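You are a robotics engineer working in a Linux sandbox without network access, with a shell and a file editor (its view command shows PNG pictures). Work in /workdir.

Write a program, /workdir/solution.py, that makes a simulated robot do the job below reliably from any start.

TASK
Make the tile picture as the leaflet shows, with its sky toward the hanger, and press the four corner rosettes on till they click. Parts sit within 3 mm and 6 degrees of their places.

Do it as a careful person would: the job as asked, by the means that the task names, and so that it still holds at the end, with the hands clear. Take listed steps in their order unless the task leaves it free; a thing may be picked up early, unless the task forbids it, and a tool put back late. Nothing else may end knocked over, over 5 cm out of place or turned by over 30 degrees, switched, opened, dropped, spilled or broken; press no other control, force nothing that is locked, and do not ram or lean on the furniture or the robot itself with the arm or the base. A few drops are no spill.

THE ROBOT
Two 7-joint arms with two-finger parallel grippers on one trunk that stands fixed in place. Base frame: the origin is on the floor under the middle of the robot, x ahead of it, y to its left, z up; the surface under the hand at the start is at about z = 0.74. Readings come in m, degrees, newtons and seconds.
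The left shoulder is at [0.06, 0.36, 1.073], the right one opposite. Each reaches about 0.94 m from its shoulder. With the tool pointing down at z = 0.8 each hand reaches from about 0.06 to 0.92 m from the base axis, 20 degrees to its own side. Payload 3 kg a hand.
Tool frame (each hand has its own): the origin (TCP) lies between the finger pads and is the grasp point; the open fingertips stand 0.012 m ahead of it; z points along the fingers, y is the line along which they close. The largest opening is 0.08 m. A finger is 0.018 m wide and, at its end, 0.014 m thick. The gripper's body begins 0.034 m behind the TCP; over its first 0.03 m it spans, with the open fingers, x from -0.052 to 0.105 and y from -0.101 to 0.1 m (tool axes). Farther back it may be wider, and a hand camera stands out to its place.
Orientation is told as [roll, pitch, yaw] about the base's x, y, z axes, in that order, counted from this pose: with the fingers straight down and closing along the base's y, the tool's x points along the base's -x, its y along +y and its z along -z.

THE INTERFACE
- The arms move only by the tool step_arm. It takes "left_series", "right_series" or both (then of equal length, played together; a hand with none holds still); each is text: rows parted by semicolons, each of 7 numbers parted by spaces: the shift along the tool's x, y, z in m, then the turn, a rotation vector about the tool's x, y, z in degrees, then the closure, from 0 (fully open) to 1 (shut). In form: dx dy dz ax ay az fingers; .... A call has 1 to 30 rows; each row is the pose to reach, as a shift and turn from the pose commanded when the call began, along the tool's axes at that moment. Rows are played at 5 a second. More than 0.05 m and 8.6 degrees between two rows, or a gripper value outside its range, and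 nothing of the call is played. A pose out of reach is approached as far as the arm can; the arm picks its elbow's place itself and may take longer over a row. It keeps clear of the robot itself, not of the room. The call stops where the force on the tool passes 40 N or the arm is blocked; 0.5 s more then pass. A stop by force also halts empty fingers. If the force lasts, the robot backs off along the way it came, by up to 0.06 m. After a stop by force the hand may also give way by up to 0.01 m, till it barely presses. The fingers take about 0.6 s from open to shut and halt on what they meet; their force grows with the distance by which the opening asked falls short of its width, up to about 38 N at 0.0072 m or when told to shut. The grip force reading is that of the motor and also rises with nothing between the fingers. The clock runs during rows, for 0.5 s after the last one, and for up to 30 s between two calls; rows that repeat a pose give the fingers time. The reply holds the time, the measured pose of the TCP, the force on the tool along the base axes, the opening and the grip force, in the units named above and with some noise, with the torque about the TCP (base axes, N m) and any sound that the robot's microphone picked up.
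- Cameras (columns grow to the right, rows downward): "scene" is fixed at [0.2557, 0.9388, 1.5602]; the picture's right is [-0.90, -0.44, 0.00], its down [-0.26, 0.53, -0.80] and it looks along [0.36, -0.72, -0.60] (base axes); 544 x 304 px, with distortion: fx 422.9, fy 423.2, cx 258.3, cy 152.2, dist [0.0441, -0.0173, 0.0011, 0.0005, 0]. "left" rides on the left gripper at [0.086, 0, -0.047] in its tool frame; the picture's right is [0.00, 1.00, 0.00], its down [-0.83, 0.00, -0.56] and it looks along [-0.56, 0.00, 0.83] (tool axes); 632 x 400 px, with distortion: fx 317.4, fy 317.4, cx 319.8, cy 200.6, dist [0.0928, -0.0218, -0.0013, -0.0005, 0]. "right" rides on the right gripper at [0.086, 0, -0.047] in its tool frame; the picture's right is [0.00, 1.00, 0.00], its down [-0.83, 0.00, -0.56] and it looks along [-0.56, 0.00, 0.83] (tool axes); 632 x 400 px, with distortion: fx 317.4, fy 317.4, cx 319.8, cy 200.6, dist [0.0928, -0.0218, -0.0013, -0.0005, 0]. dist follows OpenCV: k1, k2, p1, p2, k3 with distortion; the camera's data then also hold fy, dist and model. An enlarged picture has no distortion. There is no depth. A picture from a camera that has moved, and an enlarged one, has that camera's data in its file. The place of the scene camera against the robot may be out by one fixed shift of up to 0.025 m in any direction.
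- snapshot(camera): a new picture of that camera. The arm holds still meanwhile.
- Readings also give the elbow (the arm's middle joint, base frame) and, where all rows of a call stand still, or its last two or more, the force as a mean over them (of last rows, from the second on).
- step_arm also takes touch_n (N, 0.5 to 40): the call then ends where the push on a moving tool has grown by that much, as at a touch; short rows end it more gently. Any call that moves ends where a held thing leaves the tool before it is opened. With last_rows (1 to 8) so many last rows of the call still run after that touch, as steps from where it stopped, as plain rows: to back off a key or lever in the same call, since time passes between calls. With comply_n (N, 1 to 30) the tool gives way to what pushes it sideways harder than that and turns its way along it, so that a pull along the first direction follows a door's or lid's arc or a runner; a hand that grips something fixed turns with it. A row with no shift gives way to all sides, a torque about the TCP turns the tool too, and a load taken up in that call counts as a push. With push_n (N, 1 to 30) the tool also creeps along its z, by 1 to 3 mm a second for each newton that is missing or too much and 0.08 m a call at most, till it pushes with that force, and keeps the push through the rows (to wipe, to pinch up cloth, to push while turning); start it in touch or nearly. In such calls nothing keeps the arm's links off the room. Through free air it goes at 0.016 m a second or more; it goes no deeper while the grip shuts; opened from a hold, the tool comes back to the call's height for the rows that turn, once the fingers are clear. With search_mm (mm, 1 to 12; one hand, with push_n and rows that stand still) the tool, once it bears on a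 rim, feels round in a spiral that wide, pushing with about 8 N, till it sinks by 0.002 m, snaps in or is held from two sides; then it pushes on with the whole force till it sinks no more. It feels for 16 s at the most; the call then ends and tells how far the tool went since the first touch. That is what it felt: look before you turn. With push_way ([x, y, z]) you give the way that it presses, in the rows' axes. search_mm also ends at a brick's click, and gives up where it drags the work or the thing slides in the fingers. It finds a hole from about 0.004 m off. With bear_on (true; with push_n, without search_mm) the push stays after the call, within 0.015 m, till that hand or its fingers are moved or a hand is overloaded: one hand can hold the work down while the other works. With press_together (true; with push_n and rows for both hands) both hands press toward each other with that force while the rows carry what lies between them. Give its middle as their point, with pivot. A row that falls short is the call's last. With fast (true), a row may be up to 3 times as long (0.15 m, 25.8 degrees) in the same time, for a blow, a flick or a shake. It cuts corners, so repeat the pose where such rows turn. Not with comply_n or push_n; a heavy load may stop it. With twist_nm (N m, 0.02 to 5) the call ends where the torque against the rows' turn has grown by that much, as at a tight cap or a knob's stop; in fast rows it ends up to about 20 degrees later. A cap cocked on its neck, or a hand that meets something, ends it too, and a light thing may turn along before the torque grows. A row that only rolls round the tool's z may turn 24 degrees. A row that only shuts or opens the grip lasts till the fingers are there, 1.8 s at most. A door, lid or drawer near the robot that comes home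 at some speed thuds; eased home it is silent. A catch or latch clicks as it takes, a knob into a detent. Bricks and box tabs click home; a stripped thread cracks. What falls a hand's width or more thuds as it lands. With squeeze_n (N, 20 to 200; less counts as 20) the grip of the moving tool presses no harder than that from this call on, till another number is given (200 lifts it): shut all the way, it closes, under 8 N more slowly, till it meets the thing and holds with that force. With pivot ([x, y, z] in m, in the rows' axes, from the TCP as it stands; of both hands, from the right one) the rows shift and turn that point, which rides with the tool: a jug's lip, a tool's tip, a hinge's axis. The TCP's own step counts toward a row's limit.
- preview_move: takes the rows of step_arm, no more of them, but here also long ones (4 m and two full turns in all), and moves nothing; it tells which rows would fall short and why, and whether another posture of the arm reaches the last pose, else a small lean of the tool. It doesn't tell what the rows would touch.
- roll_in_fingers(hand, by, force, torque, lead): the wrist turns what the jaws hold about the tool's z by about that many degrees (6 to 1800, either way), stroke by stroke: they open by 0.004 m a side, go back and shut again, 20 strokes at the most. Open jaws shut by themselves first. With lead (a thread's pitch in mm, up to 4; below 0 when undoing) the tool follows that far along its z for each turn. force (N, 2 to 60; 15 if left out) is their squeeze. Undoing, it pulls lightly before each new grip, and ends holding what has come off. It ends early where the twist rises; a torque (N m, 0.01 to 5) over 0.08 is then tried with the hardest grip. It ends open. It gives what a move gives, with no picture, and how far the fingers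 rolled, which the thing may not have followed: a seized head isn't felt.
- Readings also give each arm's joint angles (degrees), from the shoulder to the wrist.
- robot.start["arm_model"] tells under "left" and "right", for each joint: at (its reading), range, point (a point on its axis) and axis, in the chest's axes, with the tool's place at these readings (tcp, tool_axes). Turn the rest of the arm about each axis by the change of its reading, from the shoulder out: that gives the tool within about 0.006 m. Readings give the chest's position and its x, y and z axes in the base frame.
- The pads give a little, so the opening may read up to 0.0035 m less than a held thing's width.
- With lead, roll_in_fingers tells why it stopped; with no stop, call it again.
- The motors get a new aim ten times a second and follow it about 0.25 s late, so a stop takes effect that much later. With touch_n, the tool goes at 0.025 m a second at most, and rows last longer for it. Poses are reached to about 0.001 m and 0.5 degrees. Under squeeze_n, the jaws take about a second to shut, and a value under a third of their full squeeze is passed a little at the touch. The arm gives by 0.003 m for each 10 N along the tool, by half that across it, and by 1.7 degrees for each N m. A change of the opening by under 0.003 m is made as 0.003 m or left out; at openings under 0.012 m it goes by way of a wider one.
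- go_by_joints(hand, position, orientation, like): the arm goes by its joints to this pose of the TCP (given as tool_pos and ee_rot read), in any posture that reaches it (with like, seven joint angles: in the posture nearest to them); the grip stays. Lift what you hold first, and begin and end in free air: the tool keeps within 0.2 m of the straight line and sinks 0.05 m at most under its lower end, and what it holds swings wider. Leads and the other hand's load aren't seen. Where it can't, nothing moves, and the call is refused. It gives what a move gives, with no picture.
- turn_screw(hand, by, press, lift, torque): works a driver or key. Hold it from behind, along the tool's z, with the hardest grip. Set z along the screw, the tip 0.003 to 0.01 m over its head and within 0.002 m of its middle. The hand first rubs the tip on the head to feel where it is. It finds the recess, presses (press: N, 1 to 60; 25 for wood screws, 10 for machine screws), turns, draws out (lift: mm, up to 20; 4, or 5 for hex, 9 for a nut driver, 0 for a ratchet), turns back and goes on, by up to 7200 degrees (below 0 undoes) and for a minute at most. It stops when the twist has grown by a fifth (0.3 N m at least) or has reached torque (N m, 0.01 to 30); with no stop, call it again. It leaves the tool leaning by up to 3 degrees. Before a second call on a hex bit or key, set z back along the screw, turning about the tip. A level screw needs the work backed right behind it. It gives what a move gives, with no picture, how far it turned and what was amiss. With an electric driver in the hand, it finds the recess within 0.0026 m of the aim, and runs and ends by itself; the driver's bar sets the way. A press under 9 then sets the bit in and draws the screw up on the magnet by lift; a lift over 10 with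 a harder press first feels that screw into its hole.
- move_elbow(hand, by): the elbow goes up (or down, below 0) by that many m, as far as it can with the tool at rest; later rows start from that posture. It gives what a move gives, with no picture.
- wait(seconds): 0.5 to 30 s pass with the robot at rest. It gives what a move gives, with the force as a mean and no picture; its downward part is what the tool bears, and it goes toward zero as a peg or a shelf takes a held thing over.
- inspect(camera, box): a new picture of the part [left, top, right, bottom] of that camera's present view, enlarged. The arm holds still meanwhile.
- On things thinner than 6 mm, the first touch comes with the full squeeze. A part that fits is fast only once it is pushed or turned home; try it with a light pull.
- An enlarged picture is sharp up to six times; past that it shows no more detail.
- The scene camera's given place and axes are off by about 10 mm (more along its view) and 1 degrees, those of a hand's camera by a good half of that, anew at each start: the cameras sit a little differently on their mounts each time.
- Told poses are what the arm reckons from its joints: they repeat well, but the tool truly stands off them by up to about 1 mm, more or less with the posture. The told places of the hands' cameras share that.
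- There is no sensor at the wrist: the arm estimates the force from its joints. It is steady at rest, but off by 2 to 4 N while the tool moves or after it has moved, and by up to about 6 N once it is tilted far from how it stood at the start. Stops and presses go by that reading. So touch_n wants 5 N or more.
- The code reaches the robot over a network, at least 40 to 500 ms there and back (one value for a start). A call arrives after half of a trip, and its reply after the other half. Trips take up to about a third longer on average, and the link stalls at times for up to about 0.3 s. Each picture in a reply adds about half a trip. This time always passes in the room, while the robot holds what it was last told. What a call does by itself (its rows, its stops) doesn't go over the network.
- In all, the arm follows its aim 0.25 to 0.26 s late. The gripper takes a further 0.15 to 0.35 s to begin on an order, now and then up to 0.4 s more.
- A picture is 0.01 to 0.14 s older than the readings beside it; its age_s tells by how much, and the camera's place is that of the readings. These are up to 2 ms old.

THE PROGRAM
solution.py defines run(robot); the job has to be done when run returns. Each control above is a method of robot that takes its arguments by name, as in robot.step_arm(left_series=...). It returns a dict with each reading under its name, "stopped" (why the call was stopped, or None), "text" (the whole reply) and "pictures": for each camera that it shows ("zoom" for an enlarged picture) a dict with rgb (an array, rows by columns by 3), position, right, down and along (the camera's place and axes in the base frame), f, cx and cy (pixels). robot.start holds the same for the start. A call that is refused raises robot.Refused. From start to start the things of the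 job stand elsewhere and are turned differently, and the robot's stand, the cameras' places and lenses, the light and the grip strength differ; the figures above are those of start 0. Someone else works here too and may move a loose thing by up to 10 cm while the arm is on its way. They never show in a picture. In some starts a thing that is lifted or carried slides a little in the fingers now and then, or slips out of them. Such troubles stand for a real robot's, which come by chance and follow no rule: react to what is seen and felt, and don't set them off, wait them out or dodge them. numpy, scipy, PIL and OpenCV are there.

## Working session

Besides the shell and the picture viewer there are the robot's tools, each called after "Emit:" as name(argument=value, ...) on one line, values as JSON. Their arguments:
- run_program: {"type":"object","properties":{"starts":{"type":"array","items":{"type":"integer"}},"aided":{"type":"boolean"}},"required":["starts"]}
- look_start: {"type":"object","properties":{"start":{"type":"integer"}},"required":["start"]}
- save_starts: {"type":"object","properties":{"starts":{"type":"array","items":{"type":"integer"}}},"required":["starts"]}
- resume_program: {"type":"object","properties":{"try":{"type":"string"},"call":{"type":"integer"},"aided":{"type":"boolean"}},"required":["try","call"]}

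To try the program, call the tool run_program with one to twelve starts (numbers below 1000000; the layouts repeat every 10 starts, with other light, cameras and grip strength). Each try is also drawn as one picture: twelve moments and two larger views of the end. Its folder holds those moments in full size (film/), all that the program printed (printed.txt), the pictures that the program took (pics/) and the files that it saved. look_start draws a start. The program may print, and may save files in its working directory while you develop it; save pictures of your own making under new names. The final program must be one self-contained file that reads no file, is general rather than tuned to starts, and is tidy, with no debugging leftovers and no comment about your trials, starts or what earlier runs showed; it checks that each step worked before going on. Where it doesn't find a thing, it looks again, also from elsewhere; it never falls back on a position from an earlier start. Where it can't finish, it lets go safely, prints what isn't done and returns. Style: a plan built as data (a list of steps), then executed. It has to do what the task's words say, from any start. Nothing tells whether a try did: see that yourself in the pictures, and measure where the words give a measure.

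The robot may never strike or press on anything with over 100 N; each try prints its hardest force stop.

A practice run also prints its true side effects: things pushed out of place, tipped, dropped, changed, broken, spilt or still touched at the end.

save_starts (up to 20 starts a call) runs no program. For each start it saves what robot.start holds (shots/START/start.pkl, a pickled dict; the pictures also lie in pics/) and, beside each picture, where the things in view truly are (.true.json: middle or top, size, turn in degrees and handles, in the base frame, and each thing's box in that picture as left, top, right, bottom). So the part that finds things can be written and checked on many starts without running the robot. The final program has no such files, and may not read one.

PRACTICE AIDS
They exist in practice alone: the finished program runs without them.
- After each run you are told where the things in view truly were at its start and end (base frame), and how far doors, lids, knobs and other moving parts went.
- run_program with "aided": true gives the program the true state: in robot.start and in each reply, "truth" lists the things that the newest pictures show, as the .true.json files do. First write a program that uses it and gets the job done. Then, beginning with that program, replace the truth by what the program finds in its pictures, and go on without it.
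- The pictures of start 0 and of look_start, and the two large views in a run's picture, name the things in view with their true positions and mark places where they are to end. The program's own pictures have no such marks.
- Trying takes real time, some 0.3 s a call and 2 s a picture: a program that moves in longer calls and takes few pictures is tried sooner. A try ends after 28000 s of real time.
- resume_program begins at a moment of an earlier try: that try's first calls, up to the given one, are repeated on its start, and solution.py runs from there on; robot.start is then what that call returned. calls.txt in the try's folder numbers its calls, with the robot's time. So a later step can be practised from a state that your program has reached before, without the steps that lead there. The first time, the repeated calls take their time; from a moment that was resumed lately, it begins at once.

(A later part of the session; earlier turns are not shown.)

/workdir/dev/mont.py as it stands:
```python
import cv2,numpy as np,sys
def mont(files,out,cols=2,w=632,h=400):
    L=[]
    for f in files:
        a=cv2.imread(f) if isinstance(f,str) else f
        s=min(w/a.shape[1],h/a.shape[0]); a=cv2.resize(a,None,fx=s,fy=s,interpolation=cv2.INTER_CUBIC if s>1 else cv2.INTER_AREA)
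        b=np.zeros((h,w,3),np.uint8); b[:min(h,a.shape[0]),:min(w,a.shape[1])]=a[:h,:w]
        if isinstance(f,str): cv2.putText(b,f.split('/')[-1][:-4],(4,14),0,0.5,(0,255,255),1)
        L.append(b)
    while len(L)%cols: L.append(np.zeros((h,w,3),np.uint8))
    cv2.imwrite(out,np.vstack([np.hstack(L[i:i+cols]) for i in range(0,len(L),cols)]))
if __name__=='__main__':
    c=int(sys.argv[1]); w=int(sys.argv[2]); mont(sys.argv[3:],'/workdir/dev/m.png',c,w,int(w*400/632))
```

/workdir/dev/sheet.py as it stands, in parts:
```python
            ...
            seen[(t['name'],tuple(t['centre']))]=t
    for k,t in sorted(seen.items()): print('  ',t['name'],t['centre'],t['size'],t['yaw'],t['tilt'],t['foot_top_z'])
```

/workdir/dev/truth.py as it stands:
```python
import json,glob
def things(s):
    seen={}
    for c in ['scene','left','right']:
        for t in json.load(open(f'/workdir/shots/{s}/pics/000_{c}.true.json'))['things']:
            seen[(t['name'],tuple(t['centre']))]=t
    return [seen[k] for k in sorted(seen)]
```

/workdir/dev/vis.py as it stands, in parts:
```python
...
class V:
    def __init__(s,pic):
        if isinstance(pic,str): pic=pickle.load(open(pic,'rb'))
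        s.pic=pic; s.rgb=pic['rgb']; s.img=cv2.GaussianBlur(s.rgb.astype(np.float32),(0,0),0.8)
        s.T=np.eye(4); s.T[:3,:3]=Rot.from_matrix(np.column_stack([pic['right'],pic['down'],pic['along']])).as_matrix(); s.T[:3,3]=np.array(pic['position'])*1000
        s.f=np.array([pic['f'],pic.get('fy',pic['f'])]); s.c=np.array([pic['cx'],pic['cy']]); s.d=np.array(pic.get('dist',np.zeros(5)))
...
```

View /workdir/dev/m.png

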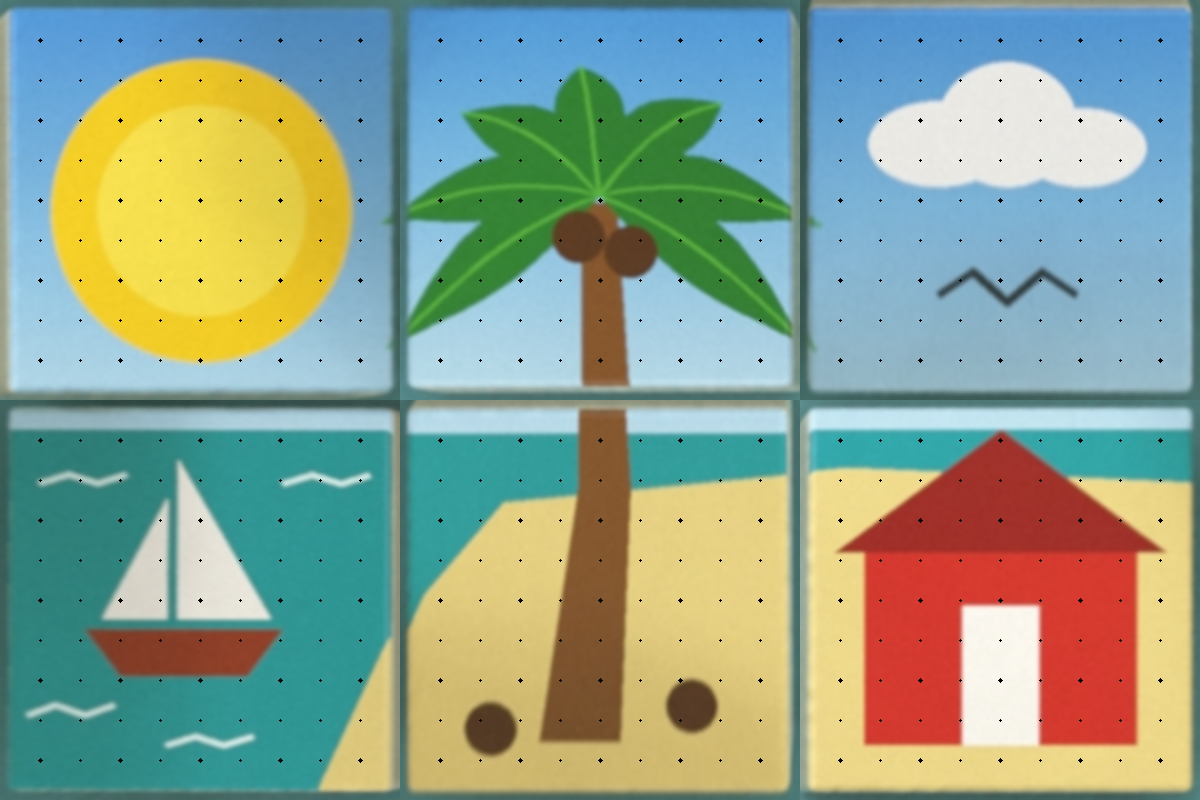

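```bash
mkdir -p /workdir/dev/src; cd /workdir/dev/src; cat > 10_geometry.py <<'E'
"""Assemble the framed tile picture in the leaflet's order and click the four rosettes on.

Lengths are in mm and angles in degrees; a pose is a 4x4 matrix in the base frame. A twist is a
shift (mm) and a rotation vector (radians) along the axes of the pose that it is applied to.
"""
import itertools
from collections import namedtuple
from functools import cached_property

import cv2
import numpy as np
from scipy.spatial import ConvexHull
from scipy.spatial.transform import Rotation

inv = np.linalg.inv
norm = np.linalg.norm


class Trouble(Exception):
    """An attempt went wrong in a way that a new look and a new attempt may mend."""


# ---------------------------------------------------------------- poses

def frame(x=0.0, y=0.0, z=0.0, roll=0.0, pitch=0.0, yaw=0.0):
    pose = np.eye(4)
    pose[:3, :3] = Rotation.from_euler("xyz", [roll, pitch, yaw], degrees=True).as_matrix()
    pose[:3, 3] = x, y, z
    return pose


def apply(pose, points):
    return np.asarray(points) @ pose[:3, :3].T + pose[:3, 3]


def from_twist(twist):
    twist = np.asarray(twist, float)
    pose = np.tile(np.eye(4), twist.shape[:-1] + (1, 1))
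    pose[..., :3, :3] = Rotation.from_rotvec(twist[..., 3:]).as_matrix()
    pose[..., :3, 3] = twist[..., :3]
    return pose


def to_twist(pose):
    return np.r_[pose[:3, 3], Rotation.from_matrix(pose[:3, :3]).as_rotvec()]


def adjoint(pose):
    """Maps a twist along the axes of pose to one about the base's origin."""
    turn = pose[:3, :3]
    return np.block([[turn, np.cross(pose[:3, 3], turn.T).T], [np.zeros((3, 3)), turn]])


def spread(x, y, z, roll, pitch, yaw):
    """Standard deviations or ranges of a twist, given in mm and degrees."""
    return np.maximum(np.r_[x, y, z, np.radians([roll, pitch, yaw])], 1e-6)


def wrap(angle, period=360.0):
    return (angle + period / 2) % period - period / 2


def heading(pose):
    return np.degrees(np.arctan2(pose[1, 0], pose[0, 0]))


def tilt(pose):
    return np.degrees(np.arccos(np.clip(pose[2, 2], -1, 1)))


def distance(a, b):
    return norm(a[:2, 3] - b[:2, 3])


def grid(*axes):
    return np.stack(np.meshgrid(*axes, indexing="ij"), -1).reshape(-1, len(axes))


def span(low, high, step):
    return np.linspace(low, high, int(np.ceil((high - low) / step)) + 1)


E
cat > 20_kit.py <<'E'
# ---------------------------------------------------------------- the kit

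COLOURS = {
    "table": (85, 140, 140), "wood": (192, 148, 88), "brown": (112, 66, 50),
    "gold": (160, 122, 32), "card": (168, 160, 138), "zenith": (96, 155, 208),
    "sky": (128, 178, 214), "haze": (165, 200, 220), "sun": (238, 212, 62),
    "leaf": (62, 135, 60), "bark": (122, 78, 44), "white": (225, 225, 218),
    "sea": (56, 152, 150), "sand": (226, 206, 128), "red": (190, 56, 48),
}
COLOUR_INDEX = {name: i for i, name in enumerate(COLOURS)}
BEVEL = 0.15


def oval(x, y, rx, ry, start=0, end=360):
    angle = np.radians(span(start, end, 15))[:-1 if end - start == 360 else None]
    return np.c_[x + rx * np.cos(angle), y + ry * np.sin(angle)]


def oblong(x0, y0, x1, y1):
    return np.array([(x0, y0), (x1, y0), (x1, y1), (x0, y1)], float)


def prism(outline, z0, z1):
    return np.array([(x, y, z) for z in (z0, z1) for x, y in outline])


class Shape:
    """Convex solids, the edges that show in a picture, and coloured points on the surface."""

    def __init__(self, name, height, symmetry=360):
        self.name, self.height, self.symmetry = name, height, symmetry
        self.solids, self.planes, self.posts = [], [], []
        self.edges = np.zeros((0, 6))   # point, direction
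        self.skin = np.zeros((0, 7))    # point, normal, colour index

    def solid(self, corners):
        self.solids.append(np.asarray(corners, float))
        self.planes.append(np.unique(ConvexHull(corners).equations.round(6), axis=0))

    def line(self, a, b, step=2.0):
        a, b = np.array(a, float), np.array(b, float)
        count = max(1, int(norm(b - a) / step))
        along = (np.arange(count)[:, None] + 0.5) / count
        direction = np.tile((b - a) / norm(b - a), (count, 1))
        self.edges = np.vstack([self.edges, np.c_[a + along * (b - a), direction]])

    def loop(self, outline, z):
        for a, b in zip(outline, np.roll(outline, -1, axis=0)):
            self.line((*a, z), (*b, z))

    def paint(self, points, normal, colour):
        index = [COLOUR_INDEX[c] for c in np.broadcast_to(colour, len(points))]
        normals = np.broadcast_to(normal, (len(points), 3))
        self.skin = np.vstack([self.skin, np.c_[points, normals, index]])

    def box(self, low, high, colour, step, top=True):
        low, high = np.array(low, float), np.array(high, float)
        self.solid(grid(*zip(low, high)))
        corners = grid(*zip(low + BEVEL, high - BEVEL))
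        for a, b in itertools.combinations(corners, 2):
            if np.count_nonzero(a != b) == 1:
                self.line(a, b)
        cells = np.maximum(1, np.round((high - low) / step))
        middles = [l + (np.arange(n) + 0.5) * (h - l) / n for l, h, n in zip(low, high, cells)]
        for axis, side in itertools.product(range(3), (-1, 1)):
            if top or (axis, side) != (2, 1):
                face = list(middles)
                face[axis] = [(high if side > 0 else low)[axis]]
                self.paint(grid(*face), side * np.eye(3)[axis], colour)

    def post(self, x, y, radius, z0, z1):
        self.solid(prism(oval(x, y, radius, radius)[::2], z0, z1))
        self.posts.append((x, y, radius, z0, z1))

    @cached_property
    def corners(self):
        return np.vstack(self.solids)

    @cached_property
    def radius(self):
        return norm(self.corners[:, :2], axis=1).max()

    def edges_from(self, eye):
        """The fixed edges and the flanks of the round posts as they show from eye."""
        found = [self.edges]
        for x, y, radius, z0, z1 in self.posts:
            across = np.array([y - eye[1], eye[0] - x])
            across *= radius / max(norm(across), 1e-6)
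            found.append([(x + side * across[0], y + side * across[1], z, 0, 0, 1)
                          for side in (-1, 1) for z in span(z0 + 1, z1 - 1, 1.5)])
        return np.vstack(found)


TILE, TILE_HEIGHT = 24.0, 10.0            # half side, thickness
RECESS, RIM, FLOOR = (73.15, 48.9), 12.7, 10.7
RAIL, RAIL_HEIGHT, LIP = 10.0, 18.0, 3.0  # half width, height, overhang of the gold lip
RAIL_LINE = (RECESS[0] + RAIL, RECESS[1] + RAIL)
DOWEL = (43.9, 29.35)                     # from the middle of a long and of a short side
PEG_RADIUS, DOWEL_HEIGHT, PIN_HEIGHT = 3.0, 7.7, 10.0
FOOT, FOOT_HEIGHT, HEAD, HEAD_TOP = 9.5, 18.4, 14.0, 28.0

SKY = [("haze", oblong(-24, -24, 24, 24)), ("sky", oblong(-24, -8, 24, 24)),
       ("zenith", oblong(-24, 8, 24, 24))]
SEA = [("haze", oblong(-24, -24, 24, 24)), ("sea", oblong(-24, -24, 24, 21.1))]
ART = {
    "sun": SKY + [("sun", oval(0.2, -1.3, 18.9, 19.0))],
    "palm": SKY + [
        ("leaf", [(-24, -17), (-21, -10), (-14.6, -2.7), (-24, -2.2), (-19, 2.3), (-12.6, 5.6),
                  (-17, 10.8), (-11, 12), (-5.6, 11), (-4.6, 14), (-2, 16.6), (1.4, 14), (3, 10.3),
                  (8, 12.4), (15.2, 12.1), (10.6, 5.6), (17, 3.6), (24, -2.2), (14.7, -2.8),
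                  (20.5, -9.4), (24, -17), (15, -12.6), (5, -5), (-4, -5), (-14, -12.3)]),
        ("bark", [(-2.1, -24), (3.7, -24), (2.4, -1), (-2.3, -1)]),
        ("bark", oval(-2.6, -4.6, 3.2, 3.2)), ("bark", oval(3.8, -6.5, 3.3, 3.3))],
    "cloud": SKY + [("white", oval(-8, 7, 8.6, 5.4)), ("white", oval(1, 9.5, 8.6, 7.9)),
                    ("white", oval(10.4, 6.6, 8, 5))],
    "boat": SEA + [("sand", [(14.8, -24), (24, -24), (24, -4.2)]),
                   ("white", [(-2.8, 17.8), (9.2, -2.4), (-2.8, -2.4)]),
                   ("white", [(-4.1, 13), (-4.1, -2.4), (-12.4, -2.4)]),
                   ("bark", [(-14.2, -3.7), (10.3, -3.7), (6, -9.5), (-10, -9.5)])],
    "trunk": SEA + [("sand", [(-24, -24), (24, -24), (24, 15.8), (-12.2, 12.3), (-22, 0.7),
                              (-24, -3.8)]),
                    ("bark", [(-7.5, -17.6), (2.6, -17.6), (3.8, 14), (3.2, 24), (-2.5, 24),
                              (-2.8, 13)]),
                    ("bark", oval(-13.7, -16.1, 3.3, 3.3)), ("bark", oval(11.5, -13.2, 3.3, 3.3))],
    "hut": SEA + [("sand", [(-24, -24), (24, -24), (24, 14.7), (-19, 16.6), (-24, 16)]),
                  ("red", [(-17, -18.1), (17.1, -18.1), (17.1, 6), (20.8, 6), (0.1, 21.3),
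                           (-20.7, 6), (-17, 6)]),
                  ("white", oblong(-4.8, -18.1, 5, -0.6))],
}


def art_colours(layers, points):
    names = np.full(len(points), "card", dtype=object)
    for colour, outline in layers:
        contour = np.asarray(outline, np.float32)
        names[[cv2.pointPolygonTest(contour, (x, y), False) >= 0 for x, y in points]] = colour
    return names


def tile_shape(name):
    shape, layers = Shape(name + " tile", TILE_HEIGHT), ART[name]
    for colour, outline in layers:
        if colour not in ("haze", "sky", "zenith"):
            shape.loop(np.asarray(outline, float), TILE_HEIGHT)
    points, across = shape.edges[:, :2], np.cross(shape.edges[:, 3:], (0, 0, 0.5))[:, :2]
    shows = art_colours(layers, points + across) != art_colours(layers, points - across)
    shape.edges = shape.edges[shows & (abs(points).max(axis=1) < TILE - 1.5)]
    shape.box((-TILE, -TILE, 0), (TILE, TILE, TILE_HEIGHT), "card", 10, top=False)
    points = grid(span(-21, 21, 4.2), span(-21, 21, 4.2), [TILE_HEIGHT])
    shape.paint(points, (0, 0, 1), art_colours(layers, points[:, :2]))
    return shape


def rail_shape(name, half_length, half_lip):
    """The gold lip is on the side of -y."""
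    shape = Shape(name, RAIL_HEIGHT)
    shape.box((-half_length, -RAIL, 0), (half_length, RAIL, RAIL_HEIGHT), "brown", 8)
    shape.box((-half_lip, -RAIL - LIP, 8.4), (half_lip, -RAIL, 15.8), "gold", 8)
    shape.edges = shape.edges[~np.isclose(shape.edges[:, 1], -RAIL - BEVEL)]
    behind_lip = (shape.skin[:, 1] == -RAIL) & (abs(shape.skin[:, 2] - 12) < 4)
    shape.skin = shape.skin[~behind_lip]
    return shape


def rosette_shape():
    shape = Shape("rosette", HEAD_TOP, symmetry=90)
    shape.box((-FOOT, -FOOT, 0), (FOOT, FOOT, FOOT_HEIGHT), "brown", 7, top=False)
    shape.post(0, 0, HEAD + 0.2, FOOT_HEIGHT, HEAD_TOP)
    shape.solid(prism(oval(0, 0, 3.2, 3.2)[::3], HEAD_TOP, 31.2))
    lobes = oval(0, 0, 1, 1) * np.tile([HEAD + 0.45, HEAD - 0.4], 12)[:, None]
    shape.loop(lobes, FOOT_HEIGHT)
    shape.loop(lobes, HEAD_TOP - 0.3)
    for radius in (4, 8, 12):
        ring = oval(0, 0, radius, radius)[::12 // radius + 1]
        shape.paint(np.c_[ring, np.full(len(ring), HEAD_TOP)], (0, 0, 1), "gold")
    ring = np.c_[oval(0, 0, 1, 1)[::2], np.zeros(12)]
    shape.paint(HEAD * ring + (0, 0, 23), ring, "gold")
    return shape


def board_shape():
    """The origin is the middle of the underside, and the hanger is on the side of +y."""
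    shape = Shape("board", RIM)
    x, y = RAIL_LINE[0] + RAIL, RAIL_LINE[1] + RAIL
    shape.box((-x, -y, 0), (x, y, RIM), "wood", 14)
    shape.loop(oblong(-RECESS[0] - 0.2, -RECESS[1] - 0.2, RECESS[0] + 0.2, RECESS[1] + 0.2), RIM)
    pegs = [((DOWEL[0], RAIL_LINE[1]), DOWEL_HEIGHT), ((RAIL_LINE[0], DOWEL[1]), DOWEL_HEIGHT),
            (RAIL_LINE, PIN_HEIGHT)]
    for (place, height), sign in itertools.product(pegs, grid((-1, 1), (-1, 1))):
        shape.post(*(sign * place), PEG_RADIUS, RIM, RIM + height)
        shape.loop(oval(*(sign * place), PEG_RADIUS, PEG_RADIUS)[::3], RIM)
    shape.solid(prism(oval(0, y + 11.5, 11, 11)[::3], 0, 3))
    shape.loop(oval(0, y + 11.5, 11, 11)[::2], 2)
    ring = oval(0, y + 11.5, 8, 8)[::2]
    shape.paint(np.c_[ring, np.full(len(ring), 3)], (0, 0, 1), "gold")
    return shape


BOARD, ROSETTE = board_shape(), rosette_shape()
TILES = {name: tile_shape(name) for name in ART}
LONG_RAIL, SHORT_RAIL = rail_shape("long rail", 72.9, 71.3), rail_shape("short rail", 48.6, 42.6)


class Thing:
    def __init__(self, shape, pose):
        self.shape, self.pose = shape, pose

    def points(self):
        return apply(self.pose, self.shape.corners)


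def shift_group(group, pose):
    """Put the first thing at pose; the others keep their places on it."""
    change = pose @ inv(group[0].pose)
    for thing in group:
        thing.pose = change @ thing.pose


E
cat > 30_vision.py <<'E'
# ---------------------------------------------------------------- seeing

CONTRAST = np.array([[0.8, -0.8, 0.0], [0.0, 0.6, -0.6], [0.3, 0.4, 0.2]], np.float32)
HUE_TOLERANCE = np.array([0.17, 0.26, 0.55], np.float32)


def hue(rgb):
    r, g, b = np.moveaxis(np.log(np.asarray(rgb, np.float32) + 12), -1, 0)
    return np.stack([r - g, g - b, (r + g + b) / 3], -1) / HUE_TOLERANCE


def camera_pose(picture):
    axes = np.column_stack([picture["right"], picture["down"], picture["along"]])
    pose = frame(*(1000 * np.asarray(picture["position"])))
    pose[:3, :3] = Rotation.from_matrix(axes).as_matrix()
    return pose


class View:
    """A picture, the pose of its camera, and the things that rode on the hand when it was taken."""

    def __init__(self, picture, pose, riders=()):
        self.rgb, self.pose, self.riders = np.asarray(picture["rgb"]), pose, list(riders)
        self.focal = np.array([picture["f"], picture.get("fy", picture["f"])], np.float32)
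        self.centre = np.array([picture["cx"], picture["cy"]], np.float32)
        self.dist = np.array(picture.get("dist", np.zeros(5)), np.float32)
        self.size = np.array(self.rgb.shape[1::-1])

    @cached_property
    def contrast(self):
        return cv2.GaussianBlur(self.rgb.astype(np.float32) @ CONTRAST.T, (0, 0), 0.8)

    @cached_property
    def likeness(self):
        """For each known colour, how well each pixel matches it; the table sets the white balance."""
        hues = hue(cv2.GaussianBlur(self.rgb.astype(np.float32), (0, 0), 0.8))
        table = hue(COLOURS["table"])
        near = norm(hues - table, axis=2) < 2.2
        if near.any():
            hues += table - np.median(hues[near], axis=0)
        return np.stack([1 / (1 + 0.25 * ((hues - hue(rgb)) ** 2).sum(axis=2)) ** 2
                         for rgb in COLOURS.values()])

    def pixels(self, local):
        depth = np.maximum(local[..., 2], 1e-3)
        x, y = local[..., 0] / depth, local[..., 1] / depth
        k1, k2, p1, p2, k3 = self.dist
        r = np.minimum(x * x + y * y, 2.5)
        gain = 1 + r * (k1 + r * (k2 + r * k3))
        bent = [x * gain + 2 * p1 * x * y + p2 * (r + 2 * x * x),
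                y * gain + 2 * p2 * x * y + p1 * (r + 2 * y * y)]
        return np.stack(bent, -1) * self.focal + self.centre

    def project(self, points):
        return self.pixels(apply(inv(self.pose), points))

    def inside(self, pixels, border=3):
        return ((pixels >= border) & (pixels < self.size - 1 - border)).all(axis=-1)

    def on_plane(self, pixels, z):
        (fx, fy), (cx, cy) = self.focal, self.centre
        matrix = np.array([[fx, 0, cx], [0, fy, cy], [0, 0, 1]], float)
        flat = cv2.undistortPoints(np.asarray(pixels, float)[:, None], matrix, self.dist)[:, 0]
        rays = np.c_[flat, np.ones(len(flat))] @ self.pose[:3, :3].T
        eye = self.pose[:3, 3]
        return eye + rays * ((z - eye[2]) / np.minimum(rays[:, 2], -0.05))[:, None]

    def hidden(self, points, thing, margin):
        """Which points the thing, grown by margin, hides from the camera."""
        local = inv(thing.pose)
        eye = apply(local, self.pose[:3, 3])
        rays = apply(local, points) - eye
        hidden = np.zeros(len(rays), bool)
        passes = norm(np.cross(rays, eye), axis=1) / norm(rays, axis=1)
        near = np.flatnonzero(passes < norm(thing.shape.corners, axis=1).max() + 2)
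        for planes in thing.shape.planes if len(near) else ():
            rate = rays[near] @ planes[:, :3].T
            meet = (margin - planes[:, 3] - planes[:, :3] @ eye) / np.where(rate == 0, 1e-9, rate)
            enter = np.where(rate < 0, meet, 0).max(axis=1)
            hidden[near] |= enter < np.minimum(np.where(rate >= 0, meet, 1).min(axis=1), 1)
        return hidden

    def visible(self, points, thing, others):
        shows = self.inside(self.project(points))
        for other in [thing] + [t for t in list(others) + self.riders if t is not thing]:
            if shows.any():
                shows[shows] = ~self.hidden(points[shows], other, -0.4 if other is thing else 0.6)
        return shows

    def outline(self, thing, grow):
        """A mask of the pixels that the thing covers."""
        mask = np.zeros(self.rgb.shape[:2], np.uint8)
        for solid in thing.shape.solids:
            pixels = np.clip(self.project(apply(thing.pose, solid)), -4000, 4000)
            cv2.fillConvexPoly(mask, cv2.convexHull(pixels.round().astype(np.int32)), 1)
        return cv2.dilate(mask, np.ones((2 * grow + 1,) * 2, np.uint8)) > 0


class Edges:
    """The picture's contrast across each visible edge point of a group of things."""

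    STEP = 0.5

    def __init__(self, view, group, others, reach):
        found, weights = [], []
        for thing in group:
            edges = thing.shape.edges_from(apply(inv(thing.pose), view.pose[:3, 3]))
            edges = np.c_[apply(thing.pose, edges[:, :3]), edges[:, 3:] @ thing.pose[:3, :3].T]
            found.append(edges[view.visible(edges[:, :3], thing, {*group, *others})])
            weights.append(np.full(len(found[-1]), 1.0 if thing is group[0] else 0.3))
        points, directions = np.hsplit(np.vstack(found), 2)
        self.weight, self.count = np.concatenate(weights), len(points)
        if not self.count:
            return
        pixels = view.project(points)
        slopes = np.stack([view.project(points + 0.1 * e) - pixels for e in np.eye(3)], 2) / 0.1
        along = np.einsum("nij,nj->ni", slopes, directions)
        self.weight *= np.minimum(norm(along, axis=1) / norm(slopes[:, 0], axis=1), 1)
        along /= np.maximum(norm(along, axis=1), 1e-9)[:, None]
        across = along[:, ::-1] * (-1, 1)
        pull = np.einsum("ni,nij->nj", across, slopes)
        self.jacobian = np.c_[pull, np.cross(points, pull)]
        offsets = np.arange(-reach - 1, reach + 1 + self.STEP / 2, self.STEP)
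        profile = 0
        for aside in (-1.2, 0, 1.2):
            at = (pixels + aside * along)[:, None] + offsets[:, None] * across[:, None]
            profile = profile + cv2.remap(view.contrast, at.astype(np.float32), None,
                                          cv2.INTER_CUBIC, borderMode=cv2.BORDER_REPLICATE) / 3
        self.offsets = offsets[1:-1]
        self.slope = norm(profile[:, 2:] - profile[:, :-2], axis=2)

    def peaks(self, width):
        """Offset and strength of the likeliest edge near each point; strength 0 where none is."""
        left, middle, right = self.slope[:, :-2], self.slope[:, 1:-1], self.slope[:, 2:]
        strength = np.where((middle >= left) & (middle >= right), middle ** 2 / (middle ** 2 + 16), 0)
        near = np.exp(-0.5 * (self.offsets[1:-1] / width) ** 2)
        at = np.arange(self.count), np.argmax(strength * np.sqrt(middle) * near, axis=1)
        bend = np.minimum(left[at] - 2 * middle[at] + right[at], -1e-6)
        part = np.clip(0.5 * (left[at] - right[at]) / bend, -0.5, 0.5)
        return self.offsets[1:-1][at[1]] + self.STEP * part, strength[at]

    def equations(self, width):
        """Robust normal equations for a twist of the group about the base's origin."""
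        if not self.count:
            return np.zeros((6, 6)), np.zeros(6)
        offset, strength = self.peaks(width)
        weight = self.weight * strength / (1 + (2 * offset / width) ** 2)
        weighted = self.jacobian.T * weight
        return weighted @ self.jacobian, weighted @ offset

    def votes(self, twists):
        """How much edge lies under the points after each of these twists."""
        if not self.count:
            return np.zeros(len(twists))
        wide = cv2.blur(self.slope, (13, 1))
        ridge = self.weight[:, None] * np.maximum(self.slope - 0.7 * wide, 0) / (wide + 3)
        ridge = np.pad(cv2.GaussianBlur(ridge, (7, 1), 1.5), ((0, 0), (1, 1)))
        moved = twists.astype(np.float32) @ self.jacobian.T.astype(np.float32)
        column = np.clip((moved - self.offsets[0]) / self.STEP + 1.5, 0, ridge.shape[1] - 1)
        return ridge[np.arange(self.count), column.astype(np.int32)].sum(axis=1)


def edge_support(group, views, others):
    """The share of the visible edge points that have an edge under them, and their number."""
    hits = total = 0.0
    for edges in (Edges(view, group, others, 3) for view in views):
        if edges.count:
            offset, strength = edges.peaks(1.5)
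            hits += (edges.weight * strength / (1 + (offset / 1.2) ** 4)).sum()
            total += edges.weight.sum()
    return hits / max(total, 1.0), total


def search_edges(group, views, others, ranges):
    """Move the group to the best of a grid of poses; ranges is non-zero along up to three axes."""
    lead = group[0]
    lever = np.r_[1, 1, 1, [lead.shape.radius] * 3]
    scale = max(view.focal[0] / norm(view.pose[:3, 3] - lead.pose[:3, 3]) for view in views)
    travel = ranges * lever * scale
    counts = np.where(travel > 0.5, np.clip(np.ceil(travel / 1.2), 2, 10), 0).astype(int)
    twists = grid(*[np.arange(-n, n + 1) * r / max(n, 1) for n, r in zip(counts, ranges)])
    reach = int(min(norm(travel) + 4, 60))
    about_origin = twists @ adjoint(lead.pose).T
    votes = sum(Edges(view, group, others, reach).votes(about_origin) for view in views)
    votes = votes * (1 - 0.03 * ((twists / ranges) ** 2).sum(axis=1))
    if votes.max() > 0:
        shift_group(group, lead.pose @ from_twist(twists[np.argmax(votes)]))


def fit_edges(group, views, others, doubt, expected=None, widths=(2.5, 2, 1.5, 1, 1)):
    """Settle the group on the edges in the views; doubt is its spread about the expected pose."""
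    lead = group[0]
    expected = lead.pose if expected is None else expected
    for width in widths:
        local = adjoint(lead.pose)
        matrix = np.diag(doubt ** -2.0)
        vector = matrix @ to_twist(inv(lead.pose) @ expected)
        for view in views:
            h, g = Edges(view, group, others, int(2 * width + 1)).equations(width)
            matrix, vector = matrix + local.T @ h @ local, vector + local.T @ g
        shift_group(group, lead.pose @ from_twist(np.linalg.solve(matrix, vector)))
    return edge_support(group, views, others)


def group_skin(group, view):
    """The coloured points of a group in the frame of its first thing, less the covered ones."""
    skins = []
    for thing in group:
        pose, skin = inv(group[0].pose) @ thing.pose, thing.shape.skin
        skin = np.c_[apply(pose, skin[:, :3]), skin[:, 3:6] @ pose[:3, :3].T, skin[:, 6]]
        if len(group) > 1:
            bare = thing is not group[0] or skin[:, 6] == COLOUR_INDEX["gold"]
            covered = np.zeros(len(skin), bool)
            for other in group[1:]:
                local = apply(inv(other.pose) @ group[0].pose, skin[:, :3])[:, :2]
                covered |= (abs(local) < abs(other.shape.corners[:, :2]).max(axis=0)).all(axis=1)
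            skin = skin[bare | ~covered]
        skins.append(skin)
    return np.vstack(skins).astype(np.float32)


def colour_scores(skin, poses, view, likeness):
    """For each pose, how well the colours of the points that face the camera match the picture."""
    colour = skin[:, 6].astype(int)
    rarity = np.bincount(colour)[colour].astype(np.float32) ** -0.3
    scores = []
    for chunk in np.array_split((inv(view.pose) @ poses).astype(np.float32), len(poses) // 2000 + 1):
        turn = chunk[:, :3, :3].transpose(0, 2, 1)
        points = skin[:, :3] @ turn + chunk[:, None, :3, 3]
        toward = -chunk[:, :3, 3] / norm(chunk[:, :3, 3], axis=1)[:, None]
        weight = np.maximum(np.einsum("pij,pj->pi", turn, toward) @ skin[:, 3:6].T, 0) ** 2 * rarity
        pixels = np.clip(view.pixels(points) + 0.5, 0, view.size - 1).astype(np.int32)
        match = likeness[colour, pixels[..., 1], pixels[..., 0]]
        scores.append((match * weight).sum(axis=1) / np.maximum(weight.sum(axis=1), 1e-6))
    return np.concatenate(scores)


def colour_candidates(group, view, rests, taken, count):
    """Poses at which the group's colours fit the picture, starting from the given ways to rest."""
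    shape, skin = group[0].shape, group_skin(group, view)
    likeness = view.likeness.copy()
    for thing in taken + view.riders:
        likeness[:, view.outline(thing, 1)] = 0
    likeness[:, [0, -1]] = likeness[:, :, [0, -1]] = 0.2
    own = likeness[np.unique(skin[:, 6]).astype(int)].max(axis=0)
    seeds = cv2.blur((own > np.maximum(likeness[0], 0.25)).astype(np.float32), (11, 11)) > 0.6
    if not seeds.any():
        return []
    cell = max(4.0, shape.radius / 14)
    yaws = np.arange(0, shape.symmetry, 15 if shape.radius < 40 else 10)
    middle = np.array([0, 0, shape.height / 2])
    coarse = skin[np.random.default_rng(0).permutation(len(skin))[:110]]
    poses = []
    for rest in rests:
        top = apply(rest, shape.corners)[:, 2].max()
        places = view.on_plane(np.argwhere(seeds)[::2, ::-1], top)[:, :2]
        places = np.unique((places / cell).round(), axis=0) * cell
        places = places[norm(places - view.pose[:2, 3], axis=1) < 520]
        centred = frame(*-apply(rest, middle)[:2]) @ rest
        turns = yaws if tilt(rest) < 1 else np.arange(0, 360, 15)
        turned = np.array([frame(yaw=yaw) @ centred for yaw in turns])
        placed = np.tile(turned, (len(places), 1, 1))
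        placed[:, :2, 3] += np.repeat(places, len(turns), axis=0)
        poses.append(placed)
    poses = np.concatenate(poses)
    if not len(poses):
        return []
    scores = colour_scores(coarse, poses, view, likeness)
    random, found = np.random.default_rng(1), []
    while len(found) < count and scores.max() > 0.3:
        pose = poses[np.argmax(scores)]
        scores[norm(poses[:, :2, 3] - pose[:2, 3], axis=1) < 0.7 * shape.radius] = 0
        for size in (1, 0.7, 0.4, 0.2):
            steps = random.normal(size=(120, 6)) * size * spread(cell, cell, 0, 0, 0, 7)
            steps[0] = 0
            pivot = frame(*apply(pose, middle))
            near = pivot @ from_twist(steps) @ inv(pivot) @ pose
            fits = colour_scores(skin, near, view, likeness)
            pose = near[np.argmax(fits)]
        found.append((fits.max(), pose))
    return sorted(found, key=lambda pair: -pair[0])


E
cd ..; cat > lib.py <<'E'
import glob,sys,os
_src=''.join(open(f).read() for f in sorted(glob.glob('/workdir/dev/src/*.py')))
open('/workdir/dev/_all.py','w').write(_src)
sys.path.insert(0,'/workdir/dev')
from _all import *
import json,pickle,time
def loadpic(path):
    path=path.replace('.png','')
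    p=json.load(open(path+'.json')); p['rgb']=cv2.imread(path+'.png')[...,::-1].copy(); return p
def draw(view,things,others=(),scale=2):
    im=cv2.resize(view.rgb[...,::-1],None,fx=scale,fy=scale,interpolation=cv2.INTER_CUBIC)
    for t in things:
        e=t.shape.edges_from(apply(inv(t.pose),view.pose[:3,3])); P=apply(t.pose,e[:,:3])
        P=P[view.visible(P,t,list(things)+list(others))]
        for u in view.project(P): cv2.circle(im,tuple(int(a) for a in ((u+.5)*scale-.5)*8),6,(255,0,255),-1,cv2.LINE_AA,3)
    return im
SH={'backing board':BOARD,'corner rosette':ROSETTE,'long frame rail':LONG_RAIL,'short frame rail':SHORT_RAIL,**{n+' tile':s for n,s in TILES.items()}}
def true_thing(t):
    s=SH[t['name']]; p=frame(t['centre'][0]*1000,t['centre'][1]*1000,t['foot_top_z'][0]*1000,yaw=t['yaw'])
    if s is BOARD: p=p@frame(y=-11.2)
    if s in (LONG_RAIL,SHORT_RAIL): p=p@frame(y=1.5)
    return Thing(s,p)
E
cat > t_pal.py <<'E'
from lib import *
from truth import things
from collections import defaultdict
acc=defaultdict(list); sup=defaultdict(list); ims=[]
for s in range(0,30,2):
    st=pickle.load(open(f'../shots/{s}/start.pkl','rb'))
    for h in ('left','right'):
        p=st['pictures'][h]; v=View(p,camera_pose(p)); T=[true_thing(t) for t in things(s) if t['name'] in SH]
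        hs=hue(cv2.GaussianBlur(v.rgb.astype(np.float32),(0,0),.8)); tb=hue(COLOURS['table']); near=norm(hs-tb,axis=2)<2.2; off=tb-np.median(hs[near],axis=0); hs+=off; acc['off'].append(off)
        for t in T:
            u=v.project(t.points())
            if not v.inside(u,10).all() or u[:,1].max()>300: continue
            res=[]
            for fl in ((0,180) if 'rail' in t.shape.name else (0,)):
                q=Thing(t.shape,t.pose@frame(y=-1.5)@frame(yaw=fl)@frame(y=1.5) if fl else t.pose)
                search_edges([q],[v],[],spread(12,12,0,0,0,2)); r=fit_edges([q],[v],[],spread(5,5,5,1,1,3))
                res.append((float(colour_scores(group_skin([q],v),q.pose[None],v,v.likeness)[0]),r[0],fl,q))
            c,e,fl,q=max(res,key=lambda r:r[0]); t.pose=q.pose; sup[t.shape.name].append((c,e,fl))
            sk=t.shape.skin; P=apply(t.pose,sk[:,:3]); ok=v.visible(P,t,[])&((sk[:,5]>.5)|((sk[:,6]==COLOUR_INDEX['card'])&(sk[:,5]==0)))
            u=v.project(P[ok]).round().astype(int)
            for k in np.unique(sk[ok,6]): acc[list(COLOURS)[int(k)]+('_'+t.shape.name if k==3 else '')].append(np.median(hs[u[:,1],u[:,0]][sk[ok,6]==k],axis=0))
        if s in (0,8): ims.append(draw(v,T))
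for k,a in acc.items():
    a=np.array(a); m=np.median(a,0)*HUE_TOLERANCE; g=m[2]-(m[0]-m[1])/3
    print(k,len(a),(np.exp([g+m[0],g,g-m[1]])-12).round(),a.std(0).round(2), abs(a).max(0).round(2) if k=='off' else '')
for k,a in sup.items(): a=np.array(a); print(k,len(a),np.percentile(a[:,0],[0,10,50]).round(2),np.percentile(a[:,1],[0,10,50]).round(2),a[:,2].mean())
from mont import mont
mont(ims[:2],'m.png',1,1264,800)
E
time python3 t_pal.py
```

```text
off 30 [-11. -11. -11.] [0.22 0.19 0.17] [0.46 0.53 0.47]
wood 12 [179. 150.  89.] [0.1  0.07 0.12] 
gold_board 12 [132. 105.  37.] [0.2  0.54 0.27] 
card 91 [107. 126. 113.] [0.41 0.25 0.13] 
bark 51 [119. 100.  72.] [0.9  0.7  0.25] 
white 47 [194. 208. 196.] [0.68 0.13 0.23] 
sea 51 [ 81. 151. 150.] [1.38 0.19 0.23] 
sand 51 [198. 192. 131.] [0.43 0.28 0.11] 
zenith 40 [ 94. 159. 191.] [0.24 0.21 0.14] 
sky 40 [130. 179. 184.] [0.53 0.3  0.18] 
haze 40 [157. 195. 197.] [0.2  0.17 0.12] 
gold_rosette 47 [135. 106.  29.] [0.06 0.21 0.11] 
red 13 [179.  61.  47.] [0.23 0.08 0.1 ] 
leaf 13 [ 58. 133.  64.] [0.16 0.21 0.14] 
sun 13 [214. 207.  82.] [0.16 0.33 0.13] 
brown 44 [105.  69.  45.] [0.16 0.14 0.11] 
gold_long rail 24 [127. 111.  61.] [0.12 0.53 0.15] 
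gold_short rail 18 [126. 111.  58.] [0.17 0.58 0.11] 
board 12 [0.71 0.73 0.8 ] [0.59 0.71 0.76] 0.0
boat tile 20 [0.45 0.59 0.61] [0.61 0.84 0.88] 0.0
cloud tile 14 [0.55 0.81 0.86] [0.42 0.91 0.93] 0.0
rosette 47 [0.45 0.51 0.61] [0.69 0.76 0.86] 0.0
hut tile 13 [0.53 0.54 0.57] [0.87 0.88 0.92] 0.0
palm tile 13 [0.57 0.62 0.65] [0.88 0.89 0.92] 0.0
sun tile 13 [0.5  0.61 0.66] [0.81 0.87 0.9 ] 0.0
trunk tile 18 [0.52 0.62 0.71] [0.55 0.88 0.94] 0.0
long rail 24 [0.36 0.41 0.46] [0.77 0.79 0.9 ] 0.0
short rail 20 [0.38 0.44 0.48] [0.65 0.75 0.9 ] 0.0
real	0m14.081s
user	0m22.433s
sys	0m0.680s
```

```bash
cd /workdir/dev; python3 - <<'E'
import re
p='src/20_kit.py'; s=open(p).read()
a=s.index('COLOURS = {'); b=s.index('COLOUR_INDEX')
s=s[:a]+'''COLOURS = {
    "table": (85, 140, 140), "wood": (180, 150, 89), "brown": (106, 69, 46),
    "gold": (138, 110, 34), "card": (130, 134, 116), "zenith": (94, 158, 196),
    "sky": (125, 179, 202), "haze": (157, 196, 206), "sun": (218, 208, 70),
    "leaf": (58, 133, 64), "bark": (118, 84, 52), "white": (206, 213, 202),
    "sea": (56, 150, 150), "sand": (207, 198, 130), "red": (180, 60, 47),
}
'''+s[b:]
open(p,'w').write(s)
E
cat >> src/30_vision.py <<'E'
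def colour_match(group, views):
    """How well the group's colours match, over the views that hold it."""
    skin, pose = group_skin(group), group[0].pose
    seen = [view for view in views if view.inside(view.project(pose[:3, 3]), 10)]
    return np.mean([colour_scores(skin, pose[None], v, v.likeness)[0] for v in seen] or [0.0])


def look_alikes(shape):
    """The turns of a shape that leave its outline nearly as it was."""
    if shape is ROSETTE:
        return [frame(yaw=yaw) for yaw in range(0, 90, 15)]
    if shape in TILES.values():
        return [frame(yaw=yaw) for yaw in range(0, 360, 90)]
    return [frame(), frame(yaw=180)]


def settle(group, views, others, play, doubt, any_turn=True):
    """Fit a group that lies within play of its pose. Returns its edge support and colour match."""
    lead, start, results = group[0], group[0].pose, []
    for turn in look_alikes(lead.shape) if any_turn else [frame()]:
        shift_group(group, start @ turn)
        search_edges(group, views, others, spread(play, play, 0, 0, 0, min(8, 80 * play / lead.shape.radius)))
        support, points = fit_edges(group, views, others, doubt)
        support *= min(1.0, points / 25)
        results.append((support, colour_match(group, views), lead.pose))
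    support, colour, pose = max(results, key=lambda r: r[0] + r[1])
    shift_group(group, pose)
    return support, colour


E
sed -i 's/def group_skin(group, view)/def group_skin(group)/; s/group_skin(group, view)/group_skin(group)/' src/30_vision.py
cat > t_det.py <<'E'
from lib import *
from truth import things
from collections import defaultdict
good=defaultdict(list); bad=defaultdict(list)
for s in range(int(sys.argv[1]),30,2):
    st=pickle.load(open(f'../shots/{s}/start.pkl','rb')); t0=time.time()
    T=[true_thing(t) for t in things(s) if t['name'] in SH]
    for h in ('left','right'):
        p=st['pictures'][h]; v=View(p,camera_pose(p)); known=[]
        for shape,n in [(BOARD,1)]+[(x,1) for x in TILES.values()]+[(LONG_RAIL,2),(SHORT_RAIL,2),(ROSETTE,4)]:
            got=[]
            for sc,pose in colour_candidates([Thing(shape,np.eye(4))],v,[frame(z=740)],[k for k in known],n+1):
                q=Thing(shape,pose); e,c=settle([q],[v],[],4,spread(5,5,5,1,1,8),any_turn=shape is not ROSETTE)
                m=[t for t in T if t.shape is shape and distance(t.pose,q.pose)<18]
                dy=wrap(heading(m[0].pose)-heading(q.pose),shape.symmetry) if m else None
                if m: good[shape.name].append((sc,e,c,abs(dy))); got.append(q)
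                else: bad[shape.name].append((sc,e,c,s))
                if m and abs(dy)>6 and shape is not ROSETTE: print('yaw',s,h,shape.name,round(dy),round(e,2),round(c,2),v.project(q.pose[:3,3]).round())
            for t in T:
                u=v.project(t.points())
                if t.shape is shape and v.inside(u,10).all() and u[:,1].max()<300 and not any(distance(t.pose,q.pose)<18 for q in got): print('missed',s,h,shape.name,u.mean(0).round())
            known+=got
print(time.time()-t0)
for k in good:
    a=np.array(good[k]); b=np.array(bad[k] or [[0]*4]); print(k,len(a),'good',np.percentile(a[:,:3],[0,10,50],axis=0).T.round(2).tolist(),'bad',len(b),b[np.argsort(-b[:,1]-b[:,2])[:2]].round(2).tolist())
E
export OMP_NUM_THREADS=1 OPENBLAS_NUM_THREADS=1; (time python3 t_det.py 0 > o0.txt 2>&1) & python3 t_det.py 1 > o1.txt 2>&1; wait; cat o0.txt o1.txt
```

```text
yaw 0 left cloud tile -137 0.43 0.68 [361. 266.]
yaw 2 right hut tile 66 0.47 0.4 [616. 278.]
yaw 4 left hut tile -89 0.37 0.24 [437. 231.]
yaw 6 left cloud tile -33 0.36 0.78 [214. 249.]
yaw 8 left cloud tile 124 0.36 0.7 [279. 261.]
missed 8 left short rail [ 49. 272.]
yaw 12 left cloud tile 135 0.3 0.69 [361. 212.]
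yaw 12 right sun tile -15 0.49 0.79 [195. 147.]
yaw 14 left cloud tile -117 0.35 0.64 [376. 269.]
yaw 18 left cloud tile 118 0.38 0.66 [260. 182.]
yaw 20 left cloud tile -137 0.37 0.68 [372. 307.]
missed 20 right cloud tile [589. 287.]
yaw 22 left cloud tile -144 0.35 0.69 [323. 254.]
yaw 24 left boat tile 88 0.37 0.26 [67. 99.]
18.22828483581543
board 24 good [[0.56, 0.76, 0.9], [0.34, 0.61, 0.76], [0.76, 0.79, 0.89]] bad 36 [[0.76, 0.62, 0.81, 12.0], [0.62, 0.5, 0.64, 16.0]]
sun tile 20 good [[0.6, 0.68, 0.79], [0.49, 0.86, 0.9], [0.63, 0.69, 0.79]] bad 40 [[0.53, 0.84, 0.53, 0.0], [0.55, 0.81, 0.55, 4.0]]
palm tile 18 good [[0.67, 0.68, 0.74], [0.85, 0.87, 0.91], [0.66, 0.68, 0.72]] bad 42 [[0.58, 0.68, 0.57, 4.0], [0.56, 0.68, 0.54, 0.0]]
cloud tile 26 good [[0.67, 0.7, 0.88], [0.3, 0.35, 0.92], [0.64, 0.68, 0.88]] bad 34 [[0.7, 0.48, 0.71, 16.0], [0.68, 0.43, 0.67, 2.0]]
boat tile 24 good [[0.29, 0.64, 0.68], [0.37, 0.84, 0.89], [0.26, 0.62, 0.65]] bad 35 [[0.3, 0.64, 0.27, 26.0], [0.32, 0.64, 0.25, 10.0]]
trunk tile 23 good [[0.56, 0.61, 0.77], [0.54, 0.69, 0.92], [0.57, 0.64, 0.74]] bad 37 [[0.57, 0.58, 0.56, 20.0], [0.47, 0.62, 0.39, 0.0]]
hut tile 20 good [[0.28, 0.42, 0.61], [0.37, 0.76, 0.89], [0.0, 0.21, 0.59]] bad 26 [[0.33, 0.5, 0.31, 8.0], [0.34, 0.49, 0.32, 26.0]]
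rosette 116 good [[0.42, 0.57, 0.67], [0.6, 0.68, 0.82], [0.36, 0.52, 0.62]] bad 1 [[0.34, 0.54, 0.34, 18.0]]
long rail 31 good [[0.51, 0.57, 0.66], [0.77, 0.79, 0.89], [0.53, 0.57, 0.63]] bad 48 [[0.56, 0.94, 0.54, 26.0], [0.51, 0.95, 0.49, 16.0]]
short rail 36 good [[0.42, 0.57, 0.65], [0.59, 0.66, 0.88], [0.0, 0.54, 0.61]] bad 46 [[0.43, 0.87, 0.49, 16.0], [0.66, 0.64, 0.64, 12.0]]
missed 1 right sun tile [555. 281.]
yaw 3 left board -112 0.24 0.67 [ 64. 277.]
yaw 3 left cloud tile 70 0.33 0.59 [469. 216.]
yaw 5 left cloud tile -149 0.32 0.72 [276. 239.]
missed 7 right rosette [577. 280.]
missed 9 right board [514. 245.]
yaw 11 left cloud tile -126 0.31 0.72 [239. 249.]
yaw 11 right cloud tile -119 0.31 0.68 [591. 188.]
yaw 13 left board 68 0.24 0.65 [ 57. 236.]
yaw 13 left cloud tile -118 0.38 0.69 [419. 182.]
yaw 17 right boat tile -87 0.45 0.28 [583. 197.]
yaw 19 left sun tile 53 0.45 0.7 [258. 201.]
yaw 19 right cloud tile 119 0.28 0.65 [437. 125.]
yaw 21 left cloud tile -121 0.34 0.69 [282. 187.]
yaw 23 right sun tile -9 0.29 0.38 [611. 220.]
yaw 25 left cloud tile -120 0.38 0.7 [319. 287.]
yaw 27 left cloud tile 118 0.26 0.67 [399.  64.]
yaw 27 right sun tile 36 0.51 0.65 [466. 177.]
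yaw 29 right cloud tile -127 0.27 0.72 [419. 108.]
15.94200325012207
sun tile 23 good [[0.41, 0.59, 0.75], [0.29, 0.58, 0.91], [0.38, 0.59, 0.73]] bad 37 [[0.53, 0.84, 0.53, 25.0], [0.55, 0.82, 0.54, 5.0]]
palm tile 16 good [[0.68, 0.7, 0.76], [0.87, 0.89, 0.91], [0.67, 0.69, 0.75]] bad 44 [[0.57, 0.7, 0.56, 5.0], [0.6, 0.66, 0.56, 23.0]]
cloud tile 31 good [[0.68, 0.71, 0.88], [0.26, 0.31, 0.88], [0.59, 0.68, 0.87]] bad 29 [[0.56, 0.65, 0.53, 5.0], [0.73, 0.4, 0.71, 15.0]]
boat tile 20 good [[0.3, 0.65, 0.68], [0.45, 0.85, 0.9], [0.28, 0.61, 0.66]] bad 40 [[0.33, 0.6, 0.26, 3.0], [0.33, 0.52, 0.32, 15.0]]
trunk tile 19 good [[0.61, 0.67, 0.74], [0.88, 0.89, 0.91], [0.65, 0.67, 0.72]] bad 41 [[0.47, 0.63, 0.38, 5.0], [0.49, 0.59, 0.41, 19.0]]
hut tile 23 good [[0.4, 0.54, 0.64], [0.81, 0.88, 0.92], [0.0, 0.55, 0.61]] bad 25 [[0.31, 0.5, 0.31, 19.0], [0.35, 0.42, 0.34, 29.0]]
rosette 115 good [[0.47, 0.58, 0.65], [0.62, 0.71, 0.81], [0.0, 0.53, 0.6]] bad 11 [[0.42, 0.51, 0.39, 19.0], [0.35, 0.58, 0.31, 23.0]]
board 25 good [[0.6, 0.8, 0.85], [0.24, 0.61, 0.74], [0.65, 0.8, 0.84]] bad 35 [[0.77, 0.58, 0.75, 9.0], [0.83, 0.51, 0.75, 1.0]]
long rail 30 good [[0.57, 0.62, 0.67], [0.69, 0.75, 0.88], [0.55, 0.6, 0.66]] bad 48 [[0.6, 0.69, 0.58, 5.0], [0.6, 0.68, 0.58, 13.0]]
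short rail 41 good [[0.44, 0.55, 0.64], [0.57, 0.72, 0.86], [0.47, 0.55, 0.6]] bad 40 [[0.56, 0.9, 0.65, 3.0], [0.64, 0.86, 0.57, 23.0]]
real	3m22.894s
user	3m7.434s
sys	0m2.626s
```

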